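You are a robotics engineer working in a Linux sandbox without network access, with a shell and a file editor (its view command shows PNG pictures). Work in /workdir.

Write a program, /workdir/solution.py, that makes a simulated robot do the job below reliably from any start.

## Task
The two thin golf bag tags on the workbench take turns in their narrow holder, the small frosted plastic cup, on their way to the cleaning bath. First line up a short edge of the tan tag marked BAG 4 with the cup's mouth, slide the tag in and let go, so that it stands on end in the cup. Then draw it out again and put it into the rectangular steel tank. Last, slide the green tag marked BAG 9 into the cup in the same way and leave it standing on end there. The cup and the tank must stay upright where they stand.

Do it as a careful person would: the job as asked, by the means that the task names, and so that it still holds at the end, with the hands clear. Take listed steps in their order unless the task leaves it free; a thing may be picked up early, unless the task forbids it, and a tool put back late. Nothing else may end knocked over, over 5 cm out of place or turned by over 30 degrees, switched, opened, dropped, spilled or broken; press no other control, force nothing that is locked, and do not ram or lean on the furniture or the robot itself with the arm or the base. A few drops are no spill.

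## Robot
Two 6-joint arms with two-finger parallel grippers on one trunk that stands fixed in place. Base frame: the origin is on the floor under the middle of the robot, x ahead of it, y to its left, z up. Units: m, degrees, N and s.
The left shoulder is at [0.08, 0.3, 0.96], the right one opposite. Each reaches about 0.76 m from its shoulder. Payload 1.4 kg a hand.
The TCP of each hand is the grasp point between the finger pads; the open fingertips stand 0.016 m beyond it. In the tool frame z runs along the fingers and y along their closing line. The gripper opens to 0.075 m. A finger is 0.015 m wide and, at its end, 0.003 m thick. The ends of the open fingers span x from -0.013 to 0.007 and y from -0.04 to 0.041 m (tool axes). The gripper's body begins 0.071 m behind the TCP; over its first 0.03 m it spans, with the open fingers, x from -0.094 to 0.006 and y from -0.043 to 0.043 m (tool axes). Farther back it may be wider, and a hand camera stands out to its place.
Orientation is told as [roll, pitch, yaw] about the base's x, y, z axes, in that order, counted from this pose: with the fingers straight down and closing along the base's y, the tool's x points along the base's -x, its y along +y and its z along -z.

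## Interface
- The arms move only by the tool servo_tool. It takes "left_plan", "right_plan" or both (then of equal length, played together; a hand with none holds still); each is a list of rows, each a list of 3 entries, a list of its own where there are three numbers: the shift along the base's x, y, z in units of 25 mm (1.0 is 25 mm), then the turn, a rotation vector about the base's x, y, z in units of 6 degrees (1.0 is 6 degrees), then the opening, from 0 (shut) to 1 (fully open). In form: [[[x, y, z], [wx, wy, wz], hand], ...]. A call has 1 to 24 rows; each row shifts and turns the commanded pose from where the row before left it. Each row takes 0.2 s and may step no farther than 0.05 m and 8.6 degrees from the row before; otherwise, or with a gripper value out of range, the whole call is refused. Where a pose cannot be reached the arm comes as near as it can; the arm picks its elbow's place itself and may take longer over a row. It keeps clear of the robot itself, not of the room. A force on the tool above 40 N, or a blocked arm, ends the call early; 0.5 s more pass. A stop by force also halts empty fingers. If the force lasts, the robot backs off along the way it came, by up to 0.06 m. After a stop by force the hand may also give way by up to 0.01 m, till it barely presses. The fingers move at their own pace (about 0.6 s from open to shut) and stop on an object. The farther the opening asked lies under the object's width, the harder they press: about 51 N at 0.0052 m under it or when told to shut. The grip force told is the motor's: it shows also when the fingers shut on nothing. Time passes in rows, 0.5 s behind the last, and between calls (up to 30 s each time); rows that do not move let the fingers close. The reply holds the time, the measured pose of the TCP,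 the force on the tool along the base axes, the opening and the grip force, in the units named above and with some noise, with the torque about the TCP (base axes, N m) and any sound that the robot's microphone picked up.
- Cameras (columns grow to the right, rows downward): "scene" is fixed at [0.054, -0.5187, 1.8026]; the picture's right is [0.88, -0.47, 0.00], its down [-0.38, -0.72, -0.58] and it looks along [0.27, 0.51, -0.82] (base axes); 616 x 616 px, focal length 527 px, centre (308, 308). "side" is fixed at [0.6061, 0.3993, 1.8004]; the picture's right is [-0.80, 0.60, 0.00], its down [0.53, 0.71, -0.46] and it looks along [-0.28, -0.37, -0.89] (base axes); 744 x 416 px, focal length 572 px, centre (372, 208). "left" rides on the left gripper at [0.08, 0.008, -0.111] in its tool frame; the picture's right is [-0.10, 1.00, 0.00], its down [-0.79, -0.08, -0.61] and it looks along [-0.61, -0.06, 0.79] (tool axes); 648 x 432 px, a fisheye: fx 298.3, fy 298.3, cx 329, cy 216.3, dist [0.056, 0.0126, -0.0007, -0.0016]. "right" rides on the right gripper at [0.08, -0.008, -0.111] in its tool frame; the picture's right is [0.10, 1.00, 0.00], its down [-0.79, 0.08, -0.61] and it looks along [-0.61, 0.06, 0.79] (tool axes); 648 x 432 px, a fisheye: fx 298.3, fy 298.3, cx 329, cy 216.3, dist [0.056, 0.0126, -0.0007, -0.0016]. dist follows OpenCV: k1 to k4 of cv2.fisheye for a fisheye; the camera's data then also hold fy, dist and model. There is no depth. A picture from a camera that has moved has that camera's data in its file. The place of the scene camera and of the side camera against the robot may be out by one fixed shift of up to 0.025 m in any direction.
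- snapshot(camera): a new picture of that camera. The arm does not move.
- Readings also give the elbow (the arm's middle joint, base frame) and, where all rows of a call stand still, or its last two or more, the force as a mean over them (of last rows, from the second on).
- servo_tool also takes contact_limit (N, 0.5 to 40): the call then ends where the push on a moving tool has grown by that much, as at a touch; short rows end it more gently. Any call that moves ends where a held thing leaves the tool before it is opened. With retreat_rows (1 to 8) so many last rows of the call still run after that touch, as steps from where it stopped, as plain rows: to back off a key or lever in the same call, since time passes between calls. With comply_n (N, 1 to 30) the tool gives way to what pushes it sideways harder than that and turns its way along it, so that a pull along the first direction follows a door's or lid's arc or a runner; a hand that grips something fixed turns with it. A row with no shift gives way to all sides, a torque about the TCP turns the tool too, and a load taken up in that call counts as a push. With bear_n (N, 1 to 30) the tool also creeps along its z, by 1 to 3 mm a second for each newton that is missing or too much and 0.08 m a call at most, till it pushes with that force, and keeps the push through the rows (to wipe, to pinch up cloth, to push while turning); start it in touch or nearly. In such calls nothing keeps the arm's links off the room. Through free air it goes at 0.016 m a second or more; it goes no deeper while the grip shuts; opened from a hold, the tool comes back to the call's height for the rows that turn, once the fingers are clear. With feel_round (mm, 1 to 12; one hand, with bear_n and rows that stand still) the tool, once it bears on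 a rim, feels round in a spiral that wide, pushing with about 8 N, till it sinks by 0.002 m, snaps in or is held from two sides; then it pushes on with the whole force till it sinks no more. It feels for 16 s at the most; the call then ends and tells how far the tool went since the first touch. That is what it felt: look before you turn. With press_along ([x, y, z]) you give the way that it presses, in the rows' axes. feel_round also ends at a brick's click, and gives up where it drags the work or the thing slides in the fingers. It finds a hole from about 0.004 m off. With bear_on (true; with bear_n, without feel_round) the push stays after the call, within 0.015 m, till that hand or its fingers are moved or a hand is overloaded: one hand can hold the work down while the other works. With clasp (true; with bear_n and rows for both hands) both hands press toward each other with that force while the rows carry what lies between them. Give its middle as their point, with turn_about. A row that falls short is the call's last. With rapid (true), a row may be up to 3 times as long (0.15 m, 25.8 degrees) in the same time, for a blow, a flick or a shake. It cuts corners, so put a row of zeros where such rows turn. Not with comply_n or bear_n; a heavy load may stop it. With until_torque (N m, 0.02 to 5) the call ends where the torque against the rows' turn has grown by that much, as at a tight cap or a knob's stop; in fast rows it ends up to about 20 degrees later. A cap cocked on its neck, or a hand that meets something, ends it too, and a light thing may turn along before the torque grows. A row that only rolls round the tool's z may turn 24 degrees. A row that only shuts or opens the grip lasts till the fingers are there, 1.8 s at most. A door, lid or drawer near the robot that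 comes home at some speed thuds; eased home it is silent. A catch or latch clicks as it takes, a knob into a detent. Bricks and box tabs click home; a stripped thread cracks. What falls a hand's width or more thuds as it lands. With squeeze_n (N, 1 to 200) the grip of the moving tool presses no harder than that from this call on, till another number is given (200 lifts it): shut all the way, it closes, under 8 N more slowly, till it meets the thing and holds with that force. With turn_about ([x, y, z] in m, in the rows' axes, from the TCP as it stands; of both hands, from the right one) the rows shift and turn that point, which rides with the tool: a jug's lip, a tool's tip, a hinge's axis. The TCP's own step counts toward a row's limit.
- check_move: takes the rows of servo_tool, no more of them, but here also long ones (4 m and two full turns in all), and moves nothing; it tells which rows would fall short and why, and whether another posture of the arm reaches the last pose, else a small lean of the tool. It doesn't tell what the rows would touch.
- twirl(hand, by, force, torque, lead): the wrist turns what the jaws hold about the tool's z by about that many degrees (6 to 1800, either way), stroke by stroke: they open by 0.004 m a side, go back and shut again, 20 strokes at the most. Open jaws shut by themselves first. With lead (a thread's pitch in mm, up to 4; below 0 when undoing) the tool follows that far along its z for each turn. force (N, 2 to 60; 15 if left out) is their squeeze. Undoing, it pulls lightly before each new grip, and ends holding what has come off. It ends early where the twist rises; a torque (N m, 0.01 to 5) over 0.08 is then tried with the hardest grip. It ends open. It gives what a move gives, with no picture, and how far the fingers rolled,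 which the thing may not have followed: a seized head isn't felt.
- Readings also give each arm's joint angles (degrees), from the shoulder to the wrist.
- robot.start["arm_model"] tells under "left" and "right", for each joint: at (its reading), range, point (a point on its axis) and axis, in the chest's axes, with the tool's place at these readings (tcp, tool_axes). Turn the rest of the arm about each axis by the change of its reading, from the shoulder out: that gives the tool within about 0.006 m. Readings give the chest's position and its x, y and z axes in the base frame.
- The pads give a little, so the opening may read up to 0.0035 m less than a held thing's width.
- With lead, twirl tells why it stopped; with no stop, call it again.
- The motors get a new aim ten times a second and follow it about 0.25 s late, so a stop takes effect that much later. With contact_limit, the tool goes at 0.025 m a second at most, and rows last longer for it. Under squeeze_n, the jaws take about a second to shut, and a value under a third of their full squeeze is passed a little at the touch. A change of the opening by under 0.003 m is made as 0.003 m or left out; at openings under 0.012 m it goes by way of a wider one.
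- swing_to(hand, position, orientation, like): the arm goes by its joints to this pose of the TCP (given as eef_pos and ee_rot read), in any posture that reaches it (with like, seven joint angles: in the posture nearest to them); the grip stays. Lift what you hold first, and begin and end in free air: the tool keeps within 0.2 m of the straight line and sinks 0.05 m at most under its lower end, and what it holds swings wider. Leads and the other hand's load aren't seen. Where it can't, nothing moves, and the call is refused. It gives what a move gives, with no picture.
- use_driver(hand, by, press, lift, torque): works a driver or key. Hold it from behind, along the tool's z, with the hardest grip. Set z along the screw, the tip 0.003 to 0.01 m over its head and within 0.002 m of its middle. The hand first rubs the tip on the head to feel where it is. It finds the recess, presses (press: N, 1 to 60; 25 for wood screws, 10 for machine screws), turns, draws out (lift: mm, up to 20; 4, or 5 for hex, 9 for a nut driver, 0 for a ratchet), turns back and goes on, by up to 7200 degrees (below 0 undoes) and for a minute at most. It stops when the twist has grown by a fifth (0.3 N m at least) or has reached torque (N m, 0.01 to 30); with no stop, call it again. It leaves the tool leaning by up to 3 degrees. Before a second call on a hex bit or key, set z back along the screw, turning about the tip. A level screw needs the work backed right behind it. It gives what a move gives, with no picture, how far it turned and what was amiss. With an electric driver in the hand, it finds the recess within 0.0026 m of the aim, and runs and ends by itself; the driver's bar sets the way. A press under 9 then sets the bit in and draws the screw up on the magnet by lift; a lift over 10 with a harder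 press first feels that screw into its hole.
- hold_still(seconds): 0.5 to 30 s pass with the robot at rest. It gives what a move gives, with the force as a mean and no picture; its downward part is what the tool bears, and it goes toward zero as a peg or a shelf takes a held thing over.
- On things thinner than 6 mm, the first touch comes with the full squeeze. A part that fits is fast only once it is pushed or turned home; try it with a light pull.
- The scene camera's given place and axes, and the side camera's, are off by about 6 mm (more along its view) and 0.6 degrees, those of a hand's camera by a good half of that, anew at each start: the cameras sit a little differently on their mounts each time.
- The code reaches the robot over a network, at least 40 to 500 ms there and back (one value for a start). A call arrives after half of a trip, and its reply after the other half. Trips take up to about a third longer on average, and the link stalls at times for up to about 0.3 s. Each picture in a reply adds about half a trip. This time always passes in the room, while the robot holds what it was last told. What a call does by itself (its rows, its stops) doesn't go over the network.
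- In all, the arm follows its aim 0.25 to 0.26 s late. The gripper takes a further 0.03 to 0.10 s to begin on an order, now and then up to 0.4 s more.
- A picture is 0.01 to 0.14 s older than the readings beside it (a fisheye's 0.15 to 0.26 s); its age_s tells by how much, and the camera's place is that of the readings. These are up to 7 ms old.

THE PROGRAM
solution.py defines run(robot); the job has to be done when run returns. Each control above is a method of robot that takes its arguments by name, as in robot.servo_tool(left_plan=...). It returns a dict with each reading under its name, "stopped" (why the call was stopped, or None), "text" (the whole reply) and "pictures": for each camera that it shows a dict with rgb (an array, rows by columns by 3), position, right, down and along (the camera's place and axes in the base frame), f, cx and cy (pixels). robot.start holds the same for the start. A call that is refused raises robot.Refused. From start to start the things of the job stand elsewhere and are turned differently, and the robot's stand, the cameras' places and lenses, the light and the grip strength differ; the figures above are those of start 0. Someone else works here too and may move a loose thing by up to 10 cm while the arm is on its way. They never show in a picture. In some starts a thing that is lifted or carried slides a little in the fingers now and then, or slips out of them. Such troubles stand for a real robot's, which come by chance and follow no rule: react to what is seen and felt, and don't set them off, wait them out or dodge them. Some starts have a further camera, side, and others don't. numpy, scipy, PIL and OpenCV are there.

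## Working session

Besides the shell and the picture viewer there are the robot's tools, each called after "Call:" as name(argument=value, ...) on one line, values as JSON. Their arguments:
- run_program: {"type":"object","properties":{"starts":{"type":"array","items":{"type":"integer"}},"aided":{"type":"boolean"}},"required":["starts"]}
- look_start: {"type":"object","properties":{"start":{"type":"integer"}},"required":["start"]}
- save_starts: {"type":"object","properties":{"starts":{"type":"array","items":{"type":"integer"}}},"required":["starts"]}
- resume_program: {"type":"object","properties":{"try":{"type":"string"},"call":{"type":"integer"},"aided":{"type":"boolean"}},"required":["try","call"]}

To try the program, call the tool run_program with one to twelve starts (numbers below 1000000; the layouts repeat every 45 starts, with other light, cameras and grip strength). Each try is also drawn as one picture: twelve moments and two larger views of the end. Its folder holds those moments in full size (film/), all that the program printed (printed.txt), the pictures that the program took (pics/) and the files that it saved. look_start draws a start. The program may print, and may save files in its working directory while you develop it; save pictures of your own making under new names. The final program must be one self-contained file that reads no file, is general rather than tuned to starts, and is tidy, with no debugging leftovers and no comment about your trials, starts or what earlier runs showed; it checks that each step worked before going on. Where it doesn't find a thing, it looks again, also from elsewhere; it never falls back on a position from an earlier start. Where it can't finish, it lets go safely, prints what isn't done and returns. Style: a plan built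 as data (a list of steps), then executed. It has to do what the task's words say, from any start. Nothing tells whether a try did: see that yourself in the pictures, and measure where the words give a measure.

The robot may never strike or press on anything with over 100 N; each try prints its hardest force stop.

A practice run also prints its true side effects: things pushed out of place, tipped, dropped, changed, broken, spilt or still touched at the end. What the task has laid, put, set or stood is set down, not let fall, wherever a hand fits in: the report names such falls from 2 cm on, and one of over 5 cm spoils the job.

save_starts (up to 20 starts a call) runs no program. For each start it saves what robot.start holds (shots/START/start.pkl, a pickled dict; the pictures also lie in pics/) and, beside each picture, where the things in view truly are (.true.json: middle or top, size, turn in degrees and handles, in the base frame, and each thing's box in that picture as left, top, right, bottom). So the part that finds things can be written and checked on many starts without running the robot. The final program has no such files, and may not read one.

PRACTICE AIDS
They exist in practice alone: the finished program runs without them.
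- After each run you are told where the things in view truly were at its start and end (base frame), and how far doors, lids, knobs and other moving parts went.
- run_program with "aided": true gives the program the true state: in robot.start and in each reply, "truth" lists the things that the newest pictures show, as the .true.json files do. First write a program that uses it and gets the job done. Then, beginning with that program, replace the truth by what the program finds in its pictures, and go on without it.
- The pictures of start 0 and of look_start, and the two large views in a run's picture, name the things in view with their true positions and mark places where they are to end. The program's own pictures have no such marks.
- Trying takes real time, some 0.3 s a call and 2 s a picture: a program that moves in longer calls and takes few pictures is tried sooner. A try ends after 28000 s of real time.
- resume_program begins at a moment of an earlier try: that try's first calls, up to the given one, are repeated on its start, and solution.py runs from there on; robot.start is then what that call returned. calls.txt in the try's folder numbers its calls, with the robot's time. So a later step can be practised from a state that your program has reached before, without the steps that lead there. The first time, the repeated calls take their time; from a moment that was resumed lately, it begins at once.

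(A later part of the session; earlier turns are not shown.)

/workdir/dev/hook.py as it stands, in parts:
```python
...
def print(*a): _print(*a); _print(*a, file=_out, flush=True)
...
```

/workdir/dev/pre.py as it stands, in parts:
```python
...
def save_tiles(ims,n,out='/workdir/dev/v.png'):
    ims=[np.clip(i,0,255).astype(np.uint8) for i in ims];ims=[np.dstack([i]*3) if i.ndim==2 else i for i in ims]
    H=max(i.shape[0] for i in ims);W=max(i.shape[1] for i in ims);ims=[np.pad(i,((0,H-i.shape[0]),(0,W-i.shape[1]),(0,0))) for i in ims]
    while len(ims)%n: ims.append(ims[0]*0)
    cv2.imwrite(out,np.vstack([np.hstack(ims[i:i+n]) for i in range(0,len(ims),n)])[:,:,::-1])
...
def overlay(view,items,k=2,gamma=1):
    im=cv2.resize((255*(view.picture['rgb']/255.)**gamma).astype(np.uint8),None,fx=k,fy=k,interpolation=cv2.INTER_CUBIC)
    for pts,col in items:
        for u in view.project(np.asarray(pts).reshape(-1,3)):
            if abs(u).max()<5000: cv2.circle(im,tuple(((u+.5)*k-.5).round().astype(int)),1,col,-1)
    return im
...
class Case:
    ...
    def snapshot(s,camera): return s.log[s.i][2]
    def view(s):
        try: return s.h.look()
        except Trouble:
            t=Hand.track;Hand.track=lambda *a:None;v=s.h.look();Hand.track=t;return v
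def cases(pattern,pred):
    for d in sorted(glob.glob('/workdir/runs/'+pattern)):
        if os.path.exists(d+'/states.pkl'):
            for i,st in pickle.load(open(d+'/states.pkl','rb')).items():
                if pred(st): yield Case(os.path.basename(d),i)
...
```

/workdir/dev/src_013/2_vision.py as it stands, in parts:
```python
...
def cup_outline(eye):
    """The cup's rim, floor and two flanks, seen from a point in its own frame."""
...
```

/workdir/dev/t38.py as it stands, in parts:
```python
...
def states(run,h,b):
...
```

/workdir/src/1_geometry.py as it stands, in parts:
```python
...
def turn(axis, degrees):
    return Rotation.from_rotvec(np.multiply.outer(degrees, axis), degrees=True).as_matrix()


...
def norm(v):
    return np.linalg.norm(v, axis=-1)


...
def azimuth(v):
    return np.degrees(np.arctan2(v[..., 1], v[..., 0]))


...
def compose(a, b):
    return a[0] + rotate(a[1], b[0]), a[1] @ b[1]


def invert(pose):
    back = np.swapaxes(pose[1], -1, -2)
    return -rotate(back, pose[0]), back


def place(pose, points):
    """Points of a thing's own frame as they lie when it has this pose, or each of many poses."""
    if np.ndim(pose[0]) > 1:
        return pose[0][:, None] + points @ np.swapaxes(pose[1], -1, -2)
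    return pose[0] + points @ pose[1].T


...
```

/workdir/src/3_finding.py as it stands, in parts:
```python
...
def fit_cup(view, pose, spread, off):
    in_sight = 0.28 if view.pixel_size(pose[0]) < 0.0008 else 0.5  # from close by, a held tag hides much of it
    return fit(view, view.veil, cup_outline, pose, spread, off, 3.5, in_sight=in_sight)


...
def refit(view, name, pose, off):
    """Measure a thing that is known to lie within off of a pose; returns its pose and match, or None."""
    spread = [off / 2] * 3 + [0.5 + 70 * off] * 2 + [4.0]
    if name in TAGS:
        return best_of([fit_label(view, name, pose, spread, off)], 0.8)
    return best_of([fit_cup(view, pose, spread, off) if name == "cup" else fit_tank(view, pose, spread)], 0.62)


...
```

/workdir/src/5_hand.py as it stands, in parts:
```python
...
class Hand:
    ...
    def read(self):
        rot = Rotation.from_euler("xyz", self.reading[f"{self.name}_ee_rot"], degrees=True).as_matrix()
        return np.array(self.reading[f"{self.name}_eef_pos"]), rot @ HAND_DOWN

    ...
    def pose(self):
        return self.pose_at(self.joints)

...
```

Call:
resume_program(try="016_start103", call=41, aided=true)

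```text
start 103: the program ran to its end; ended at 80 s after 8 calls; force stops 0; side effects: none; picture: runs/017_start103/film.png
truly, at the start (base frame, m): bag tag middle [0.389, -0.112, 0.882], turned -97.0 degrees; dosing cup top [0.543, -0.065, 0.884], turned -8.0 degrees; ultrasonic pot top [0.48, 0.068, 0.884], turned 3.0 degrees; bag tag middle [0.49, -0.192, 0.882], turned 150.0 degrees; red ball marker middle [0.57, -0.365, 0.882], turned 90.0 degrees; lift-out tank of the ultrasonic bath middle [0.48, 0.068, 0.93], turned 3.0 degrees; trolley battery middle [0.62, 0.255, 0.955], turned -90.0 degrees; clear dosing cup middle [0.543, -0.065, 0.925], turned -8.0 degrees; trolley battery middle [0.62, 0.425, 0.955], turned -90.0 degrees; start button of the shoe dryer middle [0.543, 0.568, 0.915], slid to -0.0 (shut 0.0, open 0.003); wooden shoe brush middle [0.62, 0.05, 0.899], turned -90.0 degrees; power switch of the air compressor middle [0.503, 0.21, 0.525], turned to -7.0 degrees (shut -7.0, open 7.0); power switch of the battery charger middle [0.743, 0.345, 0.905], turned to -7.0 degrees (shut -7.0, open 7.0)
truly, at the end (base frame, m): bag tag middle [0.525, -0.065, 0.926], turned -97.0 degrees; dosing cup top [0.526, -0.064, 0.884], turned -11.0 degrees; ultrasonic pot top [0.48, 0.068, 0.884], turned 3.0 degrees; bag tag middle [0.49, -0.192, 0.882], turned 150.0 degrees; clear dosing cup middle [0.526, -0.064, 0.925], turned -11.0 degrees; wooden shoe brush middle [0.62, 0.05, 0.899], turned -90.0 degrees; lift-out tank of the ultrasonic bath middle [0.48, 0.068, 0.93], turned 3.0 degrees; polishing cloth middle [0.752, -0.182, 0.883], its own corners [[0.653, -0.079, 0.884], [0.647, -0.276, 0.883], [0.846, -0.282, 0.883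], [0.852, -0.085, 0.884]], 100% lying open; open tin of white shoe polish middle [0.8, -0.04, 0.89], turned -90.0 degrees; red ball marker middle [0.57, -0.365, 0.882], turned 90.0 degrees; open tin of brown shoe polish middle [0.8, 0.055, 0.89], turned -90.0 degrees; trolley battery middle [0.62, 0.255, 0.955], turned -90.0 degrees; open tin of black shoe polish middle [0.8, 0.15, 0.89], turned -90.0 degrees; start button of the shoe dryer middle [0.543, 0.568, 0.915], slid to -0.0 (shut 0.0, open 0.003); door of the shoe dryer middle [0.564, 0.725, 1.066], turned to 0.0 degrees (shut 0.0, open 90.0); yellow tees drawer of the parts cabinet middle [0.898, -0.045, 1.321], slid to 0.0 (shut 0.0, open 0.11)
truly, parts that move: start button of the shoe dryer slides from 0 (shut) to 3 (open) mm: -0 at the start, -0 to -0 on the way, -0 at the end; power switch of the air compressor turns from -7 (shut) to 7 (open) degrees: -7 at the start, -7 to -7 on the way, -7 at the end; power switch of the battery charger turns from -7 (shut) to 7 (open) degrees: -7 at the start, -7 to -7 on the way, -7 at the end; door of the shoe dryer turns from 0 (shut) to 90 (open) degrees: 0 at the start, 0 to 0 on the way, 0 at the end; yellow tees drawer of the parts cabinet slides from 0 (shut) to 110 (open) mm: 0 at the start, 0 to 0 on the way, 0 at the end
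before scene [('bag tag', [0.541, -0.067, 0.94]), ('dosing cup', [0.542, -0.065, 0.884]), ('bag tag', [0.49, -0.192, 0.882]), ('clear dosi', [0.542, -0.065, 0.925])]
before right [('bag tag', [0.541, -0.067, 0.94]), ('dosing cup', [0.542, -0.065, 0.884]), ('bag tag', [0.49, -0.192, 0.882]), ('clear dosi', [0.542, -0.065, 0.925])]
[0.5441, -0.0784, 0.978] 0.0636
opened scene [('bag tag', [0.525, -0.065, 0.926]), ('dosing cup', [0.526, -0.064, 0.884]), ('bag tag', [0.49, -0.192, 0.882]), ('clear dosi', [0.526, -0.064, 0.925])]
opened right [('bag tag', [0.525, -0.065, 0.926]), ('dosing cup', [0.526, -0.064, 0.884]), ('bag tag', [0.49, -0.192, 0.882]), ('clear dosi', [0.526, -0.064, 0.925])]
[0.5432, -0.0785, 1.0693] 0.0636
risen scene [('bag tag', [0.525, -0.065, 0.926]), ('dosing cup', [0.526, -0.064, 0.884]), ('bag tag', [0.49, -0.192, 0.882]), ('clear dosi', [0.526, -0.064, 0.925])]
risen right [('bag tag', [0.525, -0.065, 0.926]), ('dosing cup', [0.526, -0.064, 0.884]), ('bag tag', [0.49, -0.192, 0.882]), ('clear dosi', [0.526, -0.064, 0.925])]
```

```bash
cd /workdir; cat > solution.py <<'E'
import numpy as np
def run(robot):
    def show(label):
        r = robot.snapshot(camera="right")
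        print(label, [(t["name"][:10], t.get("centre") or t.get("top"), t.get("yaw")) for t in r.get("truth", []) if "dosing cup" == t["name"] or "tag" in t["name"]])
    show("before")
    print(robot.start["right_eef_pos"])
    for k in range(3):
        r = robot.servo_tool(right_plan=[[[0,0,-0.16],[0,0,0],0],[[0,0,0],[0,0,0],0]])
        print(r["right_eef_pos"], r["right_ee_rot"], r["right_contact_force"])
        show("down")
E
```

```text
(no output)
```

Call:
resume_program(try="016_start112", call=32, aided=true)

```text
start 112: the program ran to its end; ended at 74 s after 7 calls; force stops 0; side effects: bag tag is still touched; picture: runs/018_start112/film.png
truly, at the start (base frame, m): bag tag middle [0.336, -0.096, 0.882], turned -38.0 degrees; dosing cup top [0.491, -0.002, 0.884], turned -141.0 degrees; ultrasonic pot top [0.429, 0.355, 0.884], turned 166.0 degrees; bag tag middle [0.448, -0.198, 0.882], turned 157.0 degrees; screw of the shaft vise middle [0.29, -0.57, 0.961], turned to 0.0 degrees (shut 0.0, open 2880.0); lift-out tank of the ultrasonic bath middle [0.429, 0.355, 0.93], turned 166.0 degrees; jaw of the shaft vise middle [0.419, -0.57, 0.944], slid to 0.0 (shut 0.0, open 0.048); wooden shoe brush middle [0.57, 0.3, 0.899], turned -90.0 degrees; trolley battery middle [0.57, 0.505, 0.955], turned -90.0 degrees; clear dosing cup middle [0.491, -0.002, 0.925], turned -141.0 degrees; red ball marker middle [0.52, -0.222, 0.882], turned 90.0 degrees; blow button of the air compressor middle [0.615, -0.365, 0.932], slid to -0.0 (shut 0.0, open 0.003)
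truly, at the end (base frame, m): bag tag middle [0.5, -0.003, 1.012], turned 5.0 degrees; dosing cup top [0.492, -0.002, 0.885], turned -140.0 degrees; ultrasonic pot top [0.429, 0.355, 0.884], turned 166.0 degrees; bag tag middle [0.448, -0.198, 0.882], turned 157.0 degrees; clear dosing cup middle [0.492, -0.002, 0.926], turned -140.0 degrees; red ball marker middle [0.52, -0.222, 0.882], turned 90.0 degrees; polishing cloth middle [0.702, 0.068, 0.883], its own corners [[0.603, 0.171, 0.884], [0.597, -0.026, 0.883], [0.796, -0.032, 0.883], [0.802, 0.165, 0.884]], 100% lying open; lift-out tank of the ultrasonic bath middle [0.429, 0.355, 0.93], turned 166.0 degrees; wooden shoe brush middle [0.57, 0.3, 0.899], turned -90.0 degrees; open tin of white shoe polish middle [0.75, 0.21, 0.89], turned -90.0 degrees; blow button of the air compressor middle [0.615, -0.365, 0.932], slid to -0.0 (shut 0.0, open 0.003); trolley battery middle [0.57, 0.505, 0.955], turned -90.0 degrees; trolley battery middle [0.57, 0.675, 0.955], turned -90.0 degrees; open tin of brown shoe polish middle [0.75, 0.305, 0.89], turned -90.0 degrees; orange tees drawer of the parts cabinet middle [0.848, -0.015, 1.321], slid to 0.0 (shut 0.0, open 0.11)
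truly, parts that move: screw of the shaft vise turns from 0 (shut) to 2880 (open) degrees: 0 at the start, 0 to 0 on the way, 0 at the end; jaw of the shaft vise slides from 0 (shut) to 48 (open) mm: 0 at the start, 0 to 0 on the way, 0 at the end; blow button of the air compressor slides from 0 (shut) to 3 (open) mm: -0 at the start, -0 to -0 on the way, -0 at the end; orange tees drawer of the parts cabinet slides from 0 (shut) to 110 (open) mm: 0 at the start, 0 to 0 on the way, 0 at the end
before [('bag tag', [0.496, -0.006, 1.012], -43.0), ('dosing cup', [0.491, -0.002, 0.884], -141.0), ('bag tag', [0.448, -0.198, 0.882], 157.0)]
[0.4878, -0.0155, 1.0573]
[0.4889, -0.0146, 1.0571] [-9.0, -70.0, 62.9] [-1.2, -1.5, 1.8]
down [('bag tag', [0.497, -0.005, 1.012], -23.0), ('dosing cup', [0.491, -0.002, 0.884], -141.0), ('bag tag', [0.448, -0.198, 0.882], 157.0)]
[0.4904, -0.0143, 1.0569] [-10.0, -70.3, 63.9] [1.6, 0.6, 3.6]
down [('bag tag', [0.499, -0.004, 1.012], -8.0), ('dosing cup', [0.491, -0.002, 0.884], -141.0), ('bag tag', [0.448, -0.198, 0.882], 157.0)]
[0.4914, -0.0136, 1.0567] [-11.3, -70.9, 65.1] [-0.5, -0.8, 3.6]
down [('bag tag', [0.5, -0.003, 1.012], 5.0), ('dosing cup', [0.492, -0.002, 0.885], -140.0), ('bag tag', [0.448, -0.198, 0.882], 157.0)]
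```

```bash
cd /workdir; sed -n 76,100p runs/016_start112/trace.txt | cut -c1-150; cat dev/t30.py; python3 dev/t30.py 016_start112:24,27,30,45
```

```text
[42]   choose look at the cup's mouth 16 []
[43]   travel r [ 489.7  -27.6 1073.4] az 54 tilt 69 slack 61 miss [-3.3 -0.9 -0. ]
[45]   move r [ 489.7  -27.6 1061.4] miss [ 0.3  0.4 -0.6] [ 0.1  0.2 -0. ] F [3.3, 2.1, 0.4]
[46]    fit_label 1.00
[46]   grip [36.7  0.8 28.8] [-1.5 -0.7  0.7] w 0.0488
[46]    fit_cup 0.94
[46]   learn cup [493.8  -5.1 880. ] yaw 1 lean [ 0.  -0.3] off [-0.   0.1  0.5 -0.7 -0.5 -1.1]
[48]   move r [ 488.   -30.2 1062.5] miss [-1.5 -0.2 -4.1] [-0.2  0.7  0. ] F [2.5, 2.2, 1.3]
[49]    fit_label 1.00
[49]   grip [36.7  0.8 28.7] [-1.6 -0.7  0.7] w 0.0488
[49]    fit_cup 1.00
[49]   learn cup [495.2  -1.9 878.4] yaw 1 lean [0.3 0.1] off [-0.   0.1  0.5 -0.7 -0.5 -1. ]
[51]   move r [ 489.3  -27.  1060.9] miss [ 0.1  0.1 -0.8] [0.1 0.1 0.3] F [-4.0, -0.6, -1.1]
[52]    fit_label 1.00
[52]   grip [36.7  0.8 28.7] [-1.5 -0.9  0.7] w 0.0488
[52]    fit_cup 0.91
[52]   learn cup [493.9  -5.  879.7] yaw 1 lean [-0.1 -0.5] off [-0.   0.1  0.5 -0.6 -0.5 -1.1]
[54]   move r [ 488.2  -30.  1062.3] miss [ 0.2  0.4 -0.2] [0.2 0.  0.1] F [0.7, 0.3, 0.0]
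[55]    fit_label 1.00
[55]   grip [36.8  0.8 28.6] [-1.7 -1.2  0.7] w 0.0488
[55]    fit_cup 0.97
[55]   learn cup [493.4  -4.6 880.2] yaw 1 lean [-0.1 -0.3] off [-0.   0.1  0.5 -0.6 -0.5 -1.1]
[58]   move r [ 485.3  -15.3 1062.8] miss [ 0.4 -0.3 -1.5] [-0.1  0.2 -0.1] F [2.2, 0.3, -0.7]
[59]    fit_label 1.00
[59]   grip [36.8  0.8 28.7] [-1.5 -1.2  0.7] w 0.0488
exec(open('dev/pre.py').read())
ims=[]
for c in case_list(sys.argv[1:]):
    v=c.view();e=c.things['cup'];off=.035;p,sh=fit_cup(v,e,[off / 2] * 3 + [0.5 + 70 * off] * 2 + [4.0],off)
    print(c.name,sh,1000*(p[0]-e[0]),rotvec(p[1]@e[1].T),'eye',1000*(v.pose[0]-e[0]))
    o=lambda q:place(q,cup_outline(place(invert(q),v.pose[0])).points)
    im=overlay(v,[(o(e),(255,0,0)),(o(p),(0,0,255))],k=3);x=int(np.clip(3*v.project(e[0]+.09*Z)[0]-400,0,1100))
    ims.append(im[:300,x:x+800])
save_tiles(ims,2)Traceback (most recent call last):
  File "/workdir/dev/t30.py", line 3, in <module>
    for c in case_list(sys.argv[1:]):
             ~~~~~~~~~^^^^^^^^^^^^^^
  File "<string>", line 65, in case_list
  File "<string>", line 52, in __init__
KeyError: 45
```

```bash
cd /workdir; python3 dev/t30.py 016_start112:24,27,46,49,52,55
```

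```text
016_start112:24 0.8831168831168831 [ 7.427  3.729 -4.374] [0.287 0.762 0.091] eye [-189.934 -124.806  159.131]
016_start112:27 0.8196721311475409 [ 0.343 -2.555 -0.399] [-0.014 -0.441 -0.015] eye [ -76.694 -136.707  147.177]
016_start112:46 0.9367681498829039 [-1.337 -2.401  1.228] [ 0.031 -0.282  0.308] eye [ -77.395 -136.415  147.501]
016_start112:49 1.0 [ 1.327  4.061 -1.95 ] [0.377 0.164 0.051] eye [ -79.058 -137.505  144.74 ]
016_start112:52 0.9074941451990631 [-0.425 -3.407  1.345] [-0.117 -0.49   0.212] eye [ -76.739 -137.219  146.878]
016_start112:55 0.9660421545667446 [0.003 0.25  0.507] [-0.078 -0.352  0.219] eye [ -76.815 -136.779  147.69 ]
```

View /workdir/dev/v.png

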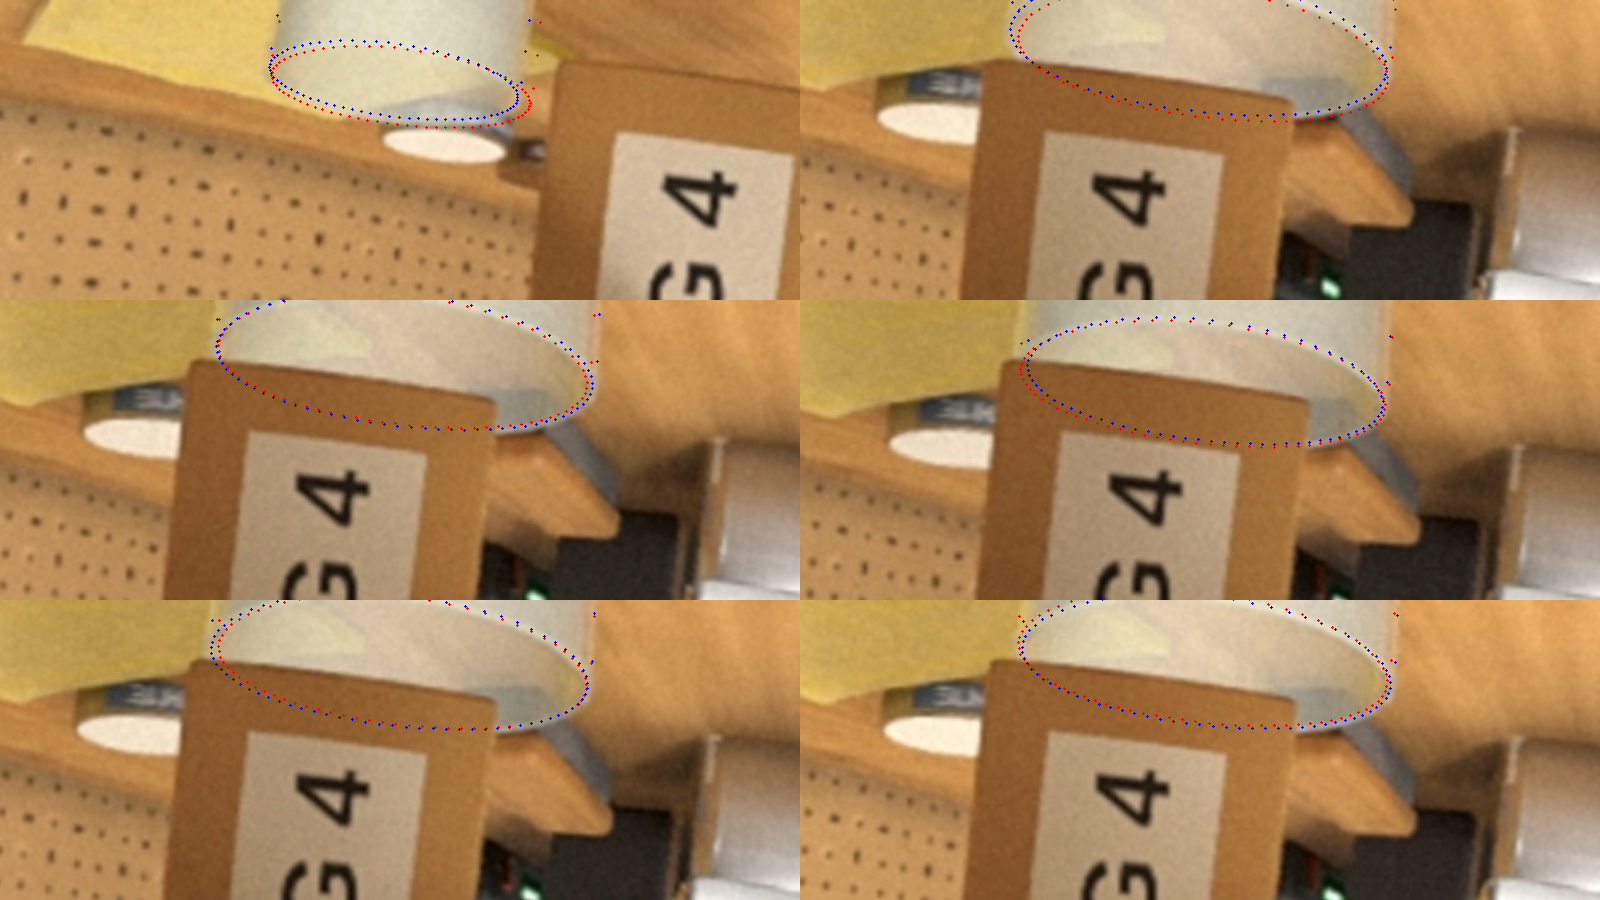

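```bash
cd /workdir; cat > dev/t61.py <<'E'
exec(open('/workdir/dev/pre.py').read())
np.set_printoptions(precision=1,suppress=True,linewidth=200)
for c in cases(sys.argv[1],lambda st: st['by'][0][0]=='insert'):
    if not c.truth: continue
    v=c.view();h=c.h;tag=compose(h.pose,h.grip);cup=c.things['cup']
    T=[t for t in c.truth if t['name']=='bag tag' and t['centre'][2]>.95];C=[t for t in c.truth if t['name']=='dosing cup']
    if not T or not C: print(c.name,'no truth',len(T),len(C));continue
    az=azimuth(np.cross(h.pose[1][:,1],Z));R=turn(Z,az)
    true=(np.array(T[0]['centre'])-np.array(C[0]['top'])+FLOOR*Z)@R;bel=(tag[0]-cup[0])@R
    print(c.name,c.hand,c.tag,'az %.0f'%az,'true',1000*true,'belief-true',1000*(bel-true))
E
python3 dev/t61.py '01[0-3]_*'
```

```text
Traceback (most recent call last):
  File "/workdir/dev/t61.py", line 3, in <module>
    for c in cases(sys.argv[1],lambda st: st['by'][0][0]=='insert'):
             ~~~~~^^^^^^^^^^^^^^^^^^^^^^^^^^^^^^^^^^^^^^^^^^^^^^^^^
  File "<string>", line 64, in cases
  File "<string>", line 53, in __init__
KeyError: 'offsets'
```

```bash
cd /workdir; ls runs | tr '\n' ' '; python3 dev/t61.py '01[23]_*'
```

```text
004_start0 005_start1 006_start1 007_start1 008_start1 009_start1 010_start1 010_start2 010_start3 010_start6 011_start10 011_start2 011_start6 011_start7 012_start10 012_start2 012_start7 013_start10 013_start16 013_start20 013_start33 013_start40 013_start7 014_start26 014_start36 014_start41 014_start43 014_start44 014_start55 014_start65 014_start85 015_start85 016_start102 016_start103 016_start104 016_start105 016_start108 016_start112 016_start116 016_start121 016_start122 016_start125 016_start133 016_start98 017_start103 018_start112 
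```

```bash
cd /workdir; python3 - <<'E'
import pickle,collections
S=pickle.load(open('runs/013_start10/states.pkl','rb'));L=pickle.load(open('runs/013_start10/log.pkl','rb'))
for i,s in list(S.items())[:14]: print(i,s['by'],'truth' in L[i][2])
E
```

```text
6 [('locate', 'tan'), ('pinch', 'tan'), ('pick_up', 'tan'), ('run', None)] True
8 [('measure', 'tan'), ('pinch', 'tan'), ('pick_up', 'tan'), ('run', None)] True
10 [('measure', 'tan'), ('pinch', 'tan'), ('pick_up', 'tan'), ('run', None)] True
12 [('measure', 'tan'), ('pinch', 'tan'), ('pick_up', 'tan'), ('run', None)] True
16 [('pick_up', 'tan'), ('run', None), ('run', None), ('<module>', None)] True
21 [('locate', 'cup'), ('insert', 'tan'), ('run', None), ('run', None)] True
23 [('measure', 'cup'), ('insert', 'tan'), ('run', None), ('run', None)] True
27 [('measure', 'cup'), ('insert', 'tan'), ('run', None), ('run', None)] True
29 [('measure', 'cup'), ('insert', 'tan'), ('run', None), ('run', None)] True
43 [('locate', 'cup'), ('is_in', 'tan'), ('insert', 'tan'), ('run', None)] True
47 [('locate', 'cup'), ('is_in', 'tan'), ('draw', 'tan'), ('run', None)] True
49 [('measure', 'cup'), ('draw', 'tan'), ('run', None), ('run', None)] True
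52 [('measure', 'cup'), ('draw', 'tan'), ('run', None), ('run', None)] True
59 [('locate', 'cup'), ('is_in', 'tan'), ('take_stock', 'tan'), ('g', None)] True
```

```bash
cd /workdir; cat > dev/t61.py <<'E'
exec(open('/workdir/dev/pre.py').read())
np.set_printoptions(precision=1,suppress=True,linewidth=200)
for c in cases(sys.argv[1],lambda st: st['by'][0][1]=='cup' and st['by'][0][0] in('measure','glimpse') and st['tag']):
    if not c.truth: continue
    v=c.view();h=c.h;tag=compose(h.pose,h.grip);f=refit(v,'cup',c.things['cup'],.0105)
    T=[t for t in c.truth if t['name']=='bag tag' and t['centre'][2]>.95];C=[t for t in c.truth if t['name']=='dosing cup']
    if not T or not C or not f: print(c.name,'no truth',len(T),len(C));continue
    az=azimuth(np.cross(h.pose[1][:,1],Z));R=turn(Z,az)
    true=(np.array(T[0]['centre'])-np.array(C[0]['top'])-.086*Z)@R;bel=(tag[0]-place(f[0],.09*Z))@R
    if norm(true[:2])<.04: print(c.name,c.hand,c.tag,'az %.0f'%az,'share %.2f'%f[1],'true',1000*true,'belief-true',1000*(bel-true))
E
python3 dev/t61.py '01[23]_*'
```

```text
013_start10:27 right tan az 70 share 0.95 true [-14.6  10.6  45. ] belief-true [ 3.1 -0.9 -0.6]
013_start10:29 right tan az 70 share 0.97 true [-14.6  10.6  50. ] belief-true [ 4.2 -0.8 -1.7]
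013_start16:29 right tan az -40 share 0.92 true [ -8.2 -13.5  51. ] belief-true [ 2.9 -0.7 -1.2]
013_start16:31 right tan az -41 share 0.91 true [-12.1 -10.5  48. ] belief-true [ 2.  -0.5 -0.6]
013_start16:132 right green az 9 share 1.00 true [-10.7 -10.5  45. ] belief-true [ 3.1  0.4 -1. ]
013_start16:134 right green az 9 share 1.00 true [-12.8 -11.2  50. ] belief-true [ 2.4  1.  -1.2]
013_start20:51 right tan az 64 share 1.00 true [-25.7 -11.2  49. ] belief-true [ 2.  -0.7 -1. ]
013_start20:53 right tan az 64 share 0.97 true [-22.5 -10.9  49. ] belief-true [ 4.   0.1 -0.9]
013_start33:25 right tan az 37 share 1.00 true [-14.9 -10.1  50. ] belief-true [ 3.3 -1.1 -1.3]
013_start33:122 right green az -6 share 1.00 true [-14.1   0.6  48. ] belief-true [ 3.6 -0.4 -0.5]
013_start40:26 right tan az 59 share 1.00 true [-13.2   2.6  48. ] belief-true [ 2.1 -0.5 -0.7]
013_start40:261 right green az 29 share 0.93 true [-14.8   0.2  47. ] belief-true [ 3.8  0.1 -1.5]
013_start7:46 right tan az 40 share 1.00 true [-19.7 -33.1  47. ] belief-true [-0.1 -0.3 -1. ]
013_start7:49 right tan az 40 share 1.00 true [-19.9 -30.3  47. ] belief-true [ 1.3  0.  -1.3]
013_start7:160 no truth 1 1
013_start7:174 no truth 1 1
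013_start7:187 right green az 34 share 0.88 true [-15.8 -30.4  47. ] belief-true [-1.9 -1.8 -0.2]
```

```bash
cd /workdir; python3 - <<'E'
import pickle
L=pickle.load(open('runs/016_start112/log.pkl','rb'))
plans=[L[i][1] for i in (28,29,31)]
open('solution.py','w').write('''
def run(robot):
    def show(label):
        r = robot.snapshot(camera="right")
        print(label, [(t["name"][:10], t.get("centre") or t.get("top")) for t in r.get("truth", []) if "dosing cup" == t["name"] or "tag" in t["name"]])
    show("before")
    plans = %r
    for p in plans[:2]:
        r = robot.servo_tool(**p)
        print(r["right_eef_pos"], r["right_ee_rot"], r["right_contact_force"])
        show("moved")
    for row in plans[2]["right_plan"]:
        r = robot.servo_tool(right_plan=[row])
        print(r["right_eef_pos"], r["right_ee_rot"], r["right_contact_force"])
        show("down")
'''%plans)
print(L[26][2]['right_eef_pos'],L[26][2]['right_ee_rot'])
E
```

```text
[0.4877, -0.0274, 1.0655] [-6.4, -69.7, 60.5]
```

Call:
resume_program(try="016_start112", call=27, aided=true)

```text
start 112: the program ran to its end; ended at 72 s after 13 calls; force stops 0; side effects: bag tag is still touched; picture: runs/019_start112/film.png
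truly, at the start (base frame, m): bag tag middle [0.336, -0.096, 0.882], turned -38.0 degrees; dosing cup top [0.491, -0.002, 0.884], turned -141.0 degrees; ultrasonic pot top [0.429, 0.355, 0.884], turned 166.0 degrees; bag tag middle [0.448, -0.198, 0.882], turned 157.0 degrees; screw of the shaft vise middle [0.29, -0.57, 0.961], turned to 0.0 degrees (shut 0.0, open 2880.0); lift-out tank of the ultrasonic bath middle [0.429, 0.355, 0.93], turned 166.0 degrees; jaw of the shaft vise middle [0.419, -0.57, 0.944], slid to 0.0 (shut 0.0, open 0.048); wooden shoe brush middle [0.57, 0.3, 0.899], turned -90.0 degrees; trolley battery middle [0.57, 0.505, 0.955], turned -90.0 degrees; clear dosing cup middle [0.491, -0.002, 0.925], turned -141.0 degrees; red ball marker middle [0.52, -0.222, 0.882], turned 90.0 degrees; blow button of the air compressor middle [0.615, -0.365, 0.932], slid to -0.0 (shut 0.0, open 0.003)
truly, at the end (base frame, m): bag tag middle [0.494, -0.006, 1.012], turned -88.0 degrees; dosing cup top [0.491, -0.002, 0.884], turned -141.0 degrees; ultrasonic pot top [0.429, 0.355, 0.884], turned 166.0 degrees; bag tag middle [0.448, -0.198, 0.882], turned 157.0 degrees; clear dosing cup middle [0.491, -0.002, 0.925], turned -141.0 degrees; red ball marker middle [0.52, -0.222, 0.882], turned 90.0 degrees; polishing cloth middle [0.702, 0.068, 0.883], its own corners [[0.603, 0.171, 0.884], [0.597, -0.026, 0.883], [0.796, -0.032, 0.883], [0.802, 0.165, 0.884]], 100% lying open; lift-out tank of the ultrasonic bath middle [0.429, 0.355, 0.93], turned 166.0 degrees; wooden shoe brush middle [0.57, 0.3, 0.899], turned -90.0 degrees; open tin of white shoe polish middle [0.75, 0.21, 0.89], turned -90.0 degrees; blow button of the air compressor middle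 [0.615, -0.365, 0.932], slid to -0.0 (shut 0.0, open 0.003); trolley battery middle [0.57, 0.505, 0.955], turned -90.0 degrees; trolley battery middle [0.57, 0.675, 0.955], turned -90.0 degrees; open tin of brown shoe polish middle [0.75, 0.305, 0.89], turned -90.0 degrees; orange tees drawer of the parts cabinet middle [0.848, -0.015, 1.321], slid to 0.0 (shut 0.0, open 0.11)
truly, parts that move: screw of the shaft vise turns from 0 (shut) to 2880 (open) degrees: 0 at the start, 0 to 0 on the way, 0 at the end; jaw of the shaft vise slides from 0 (shut) to 48 (open) mm: 0 at the start, 0 to 0 on the way, 0 at the end; blow button of the air compressor slides from 0 (shut) to 3 (open) mm: -0 at the start, -0 to -0 on the way, -0 at the end; orange tees drawer of the parts cabinet slides from 0 (shut) to 110 (open) mm: 0 at the start, 0 to 0 on the way, 0 at the end
before [('bag tag', [0.493, -0.015, 1.02]), ('dosing cup', [0.491, -0.002, 0.884]), ('bag tag', [0.448, -0.198, 0.882])]
[0.4845, -0.0184, 1.0611] [-5.9, -69.1, 59.8] [-3.3, -2.3, -1.6]
moved [('bag tag', [0.491, -0.009, 1.015]), ('dosing cup', [0.491, -0.002, 0.884]), ('bag tag', [0.448, -0.198, 0.882])]
[0.4851, -0.0165, 1.066] [-6.2, -69.6, 60.1] [-2.4, -1.4, -2.0]
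moved [('bag tag', [0.492, -0.006, 1.02]), ('dosing cup', [0.491, -0.002, 0.884]), ('bag tag', [0.448, -0.198, 0.882])]
[0.4864, -0.0158, 1.0664] [-6.9, -69.9, 60.8] [-0.3, -0.8, 1.7]
down [('bag tag', [0.494, -0.006, 1.02]), ('dosing cup', [0.491, -0.002, 0.884]), ('bag tag', [0.448, -0.198, 0.882])]
[0.4867, -0.0165, 1.0579] [-6.6, -69.3, 60.5] [-1.7, -1.9, 0.5]
down [('bag tag', [0.493, -0.006, 1.012]), ('dosing cup', [0.491, -0.002, 0.884]), ('bag tag', [0.448, -0.198, 0.882])]
[0.4872, -0.0155, 1.0573] [-7.5, -69.5, 61.4] [0.3, -1.2, 2.8]
down [('bag tag', [0.494, -0.006, 1.012]), ('dosing cup', [0.491, -0.002, 0.884]), ('bag tag', [0.448, -0.198, 0.882])]
[0.4872, -0.0156, 1.0574] [-7.6, -69.5, 61.5] [-1.2, -1.4, 2.9]
down [('bag tag', [0.494, -0.006, 1.012]), ('dosing cup', [0.491, -0.002, 0.884]), ('bag tag', [0.448, -0.198, 0.882])]
```

```bash
cd /workdir; cat > dev/t62.py <<'E'
exec(open('/workdir/dev/pre.py').read())
ims=[]
for c in cases(sys.argv[1],lambda st: st['by'][0][0]=='insert'):
    v=c.view();e=c.things['cup']
    o=lambda q:place(q,cup_outline(place(invert(q),v.pose[0])).points)
    im=overlay(v,[(o(e)[::2],(255,0,0))],k=2)[:200,330:970].copy();cv2.putText(im,c.name,(3,190),0,.5,(255,255,0),1)
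    ims.append(im)
save_tiles(ims[:int(sys.argv[2])],2)
E
python3 dev/t62.py '016_start1[01]*' 12
```

```text
(no output)
```

View /workdir/dev/v.png

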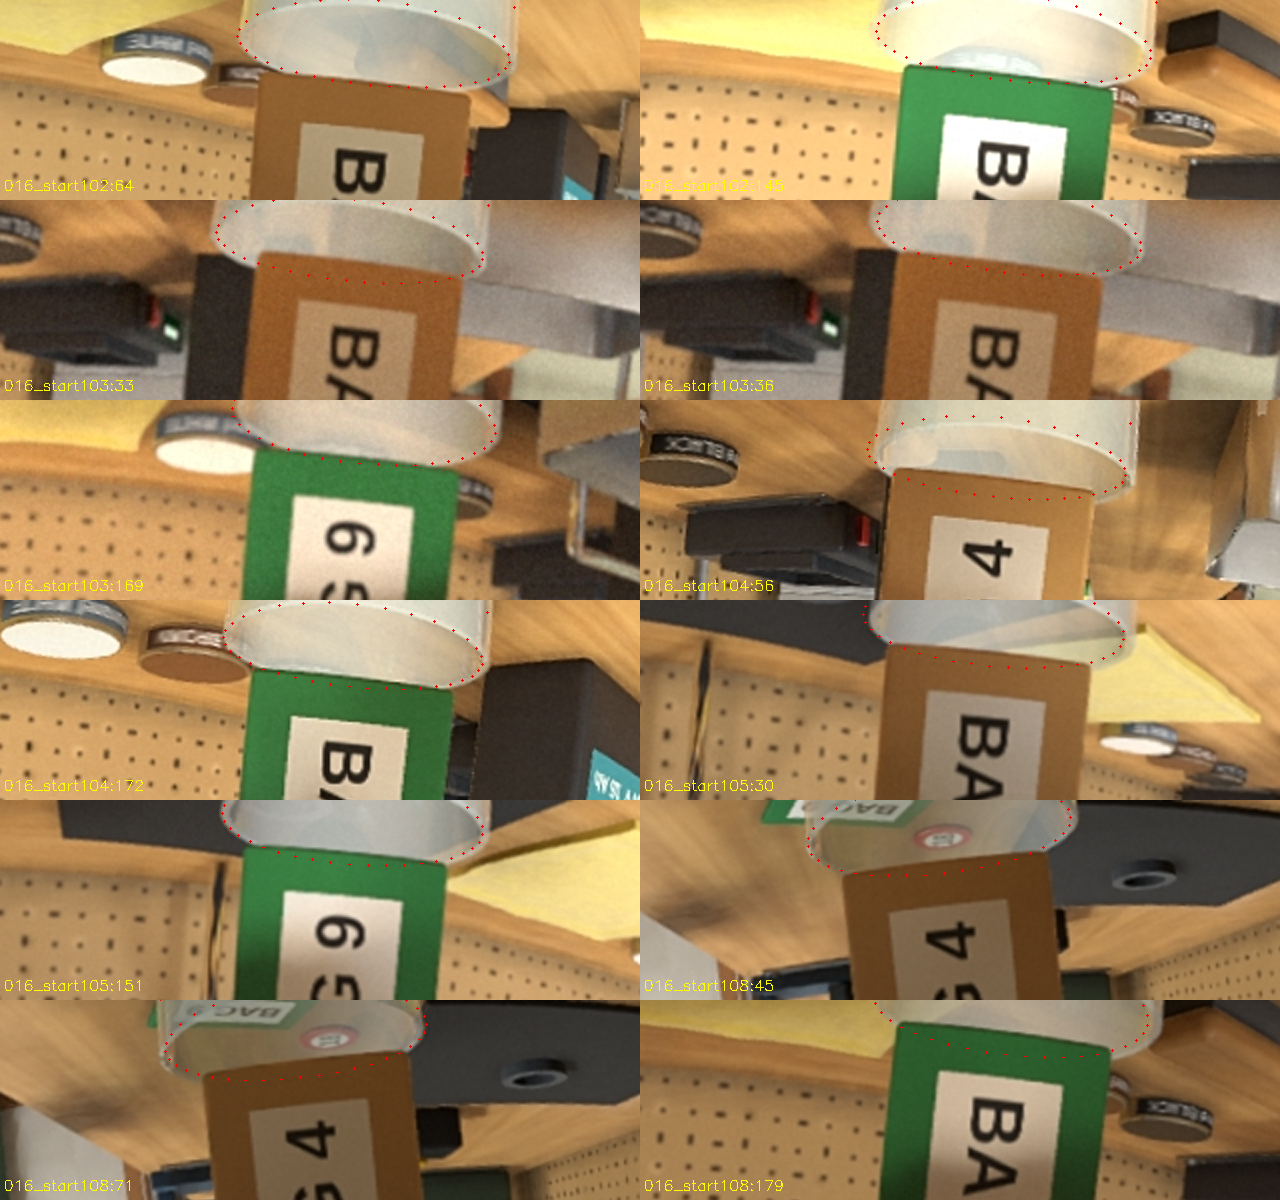

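```bash
cd /workdir; cat > dev/t63.py <<'E'
exec(open('/workdir/dev/pre.py').read())
np.set_printoptions(precision=1,suppress=True,linewidth=200)
ims=[];off=float(sys.argv[2])
for c in cases(sys.argv[1],lambda st: st['by'][0][0]=='insert'):
    v=c.view();e=c.things['cup'];h=c.h
    p,sh=fit_cup(v,e,[off / 2] * 3 + [0.5 + 70 * off] * 2 + [4.0],off)
    R=turn(Z,azimuth(np.cross(h.pose[1][:,1],Z)));d=1000*(place(p,.09*Z)-place(e,.09*Z))@R
    print(c.name,'%.2f'%sh,d)
    o=lambda q:place(q,cup_outline(place(invert(q),v.pose[0])).points)
    im=overlay(v,[(o(e)[::2],(255,0,0)),(o(p)[::2],(0,0,255))],k=3)[:200,680:1320].copy();cv2.putText(im,c.name,(3,190),0,.5,(255,255,0),1)
    ims.append((abs(d[1]),im))
ims.sort(key=lambda x:-x[0]);save_tiles([i for _,i in ims[:12]],2)
E
python3 dev/t63.py '01[46]_*' 0.005
```

```text
014_start26:73 0.67 [-0.2  0.4  0.4]
014_start36:53 0.76 [ 0.7 -0.9  0.4]
014_start36:154 0.88 [0.2 0.  0.1]
014_start41:56 0.97 [-0.2 -0.2  0.2]
014_start41:142 0.73 [ 0.5 -0.2 -0.1]
014_start43:57 0.79 [-0.7 -0.5  0.2]
014_start43:186 0.97 [0.6 1.4 0.9]
014_start44:31 0.85 [ 0.3 -0.3 -0.2]
014_start44:169 0.73 [-0.3 -0.8 -0.1]
014_start55:31 0.89 [1.8 2.2 0.3]
014_start55:143 0.79 [-0.9  0.1  0.5]
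014_start65:56 0.29 [-1.  -3.  -0.1]
014_start65:183 0.38 [-4.9  1.1  4.7]
014_start85:45 0.41 [-0.9 -0.7  0.7]
014_start85:212 0.29 [ 0.5 -1.   0.1]
016_start102:64 1.00 [0.9 1.2 0. ]
016_start102:145 0.97 [-0.5 -0.5  0.6]
016_start103:33 0.86 [-0.7  0.   0.8]
016_start103:36 0.70 [-1.6 -0.4  0.6]
016_start103:169 0.61 [ 4.1  1.4 -1.6]
016_start104:56 0.98 [1.7 2.2 0.6]
016_start104:172 1.00 [ 0.   0.8 -0.7]
016_start105:30 0.73 [0.7 2.3 0.5]
016_start105:151 0.64 [ 0.1  0.6 -0.1]
016_start108:45 0.73 [ 0.2  0.3 -0.1]
016_start108:71 0.85 [ 3.5 -1.9 -0. ]
016_start108:179 0.44 [-1.5  1.8  0.9]
016_start112:30 0.61 [0.8 2.6 0.7]
016_start112:59 0.67 [0.4 0.9 0.6]
016_start112:162 0.70 [-0.2  2.1  0.6]
016_start116:53 0.67 [-2.3  1.2 -0.5]
016_start116:161 0.67 [ 0.9  1.  -0.2]
016_start121:62 0.47 [3.2 2.1 0.8]
016_start121:186 0.91 [ 1.8 -1.2 -1.1]
016_start122:29 1.00 [0.1 0.2 0.4]
016_start122:120 1.00 [ 0.2  0.2 -0.3]
016_start125:54 0.59 [-0.3  0.4  0.1]
016_start125:155 0.56 [ 0.6 -2.4 -0.1]
016_start133:52 0.61 [-0.2 -1.1  0.6]
016_start133:164 0.41 [ 0.6 -1.4 -0.4]
016_start98:35 0.64 [-1.8  2.7  0.3]
016_start98:142 0.70 [0.3 2.6 0.7]
```

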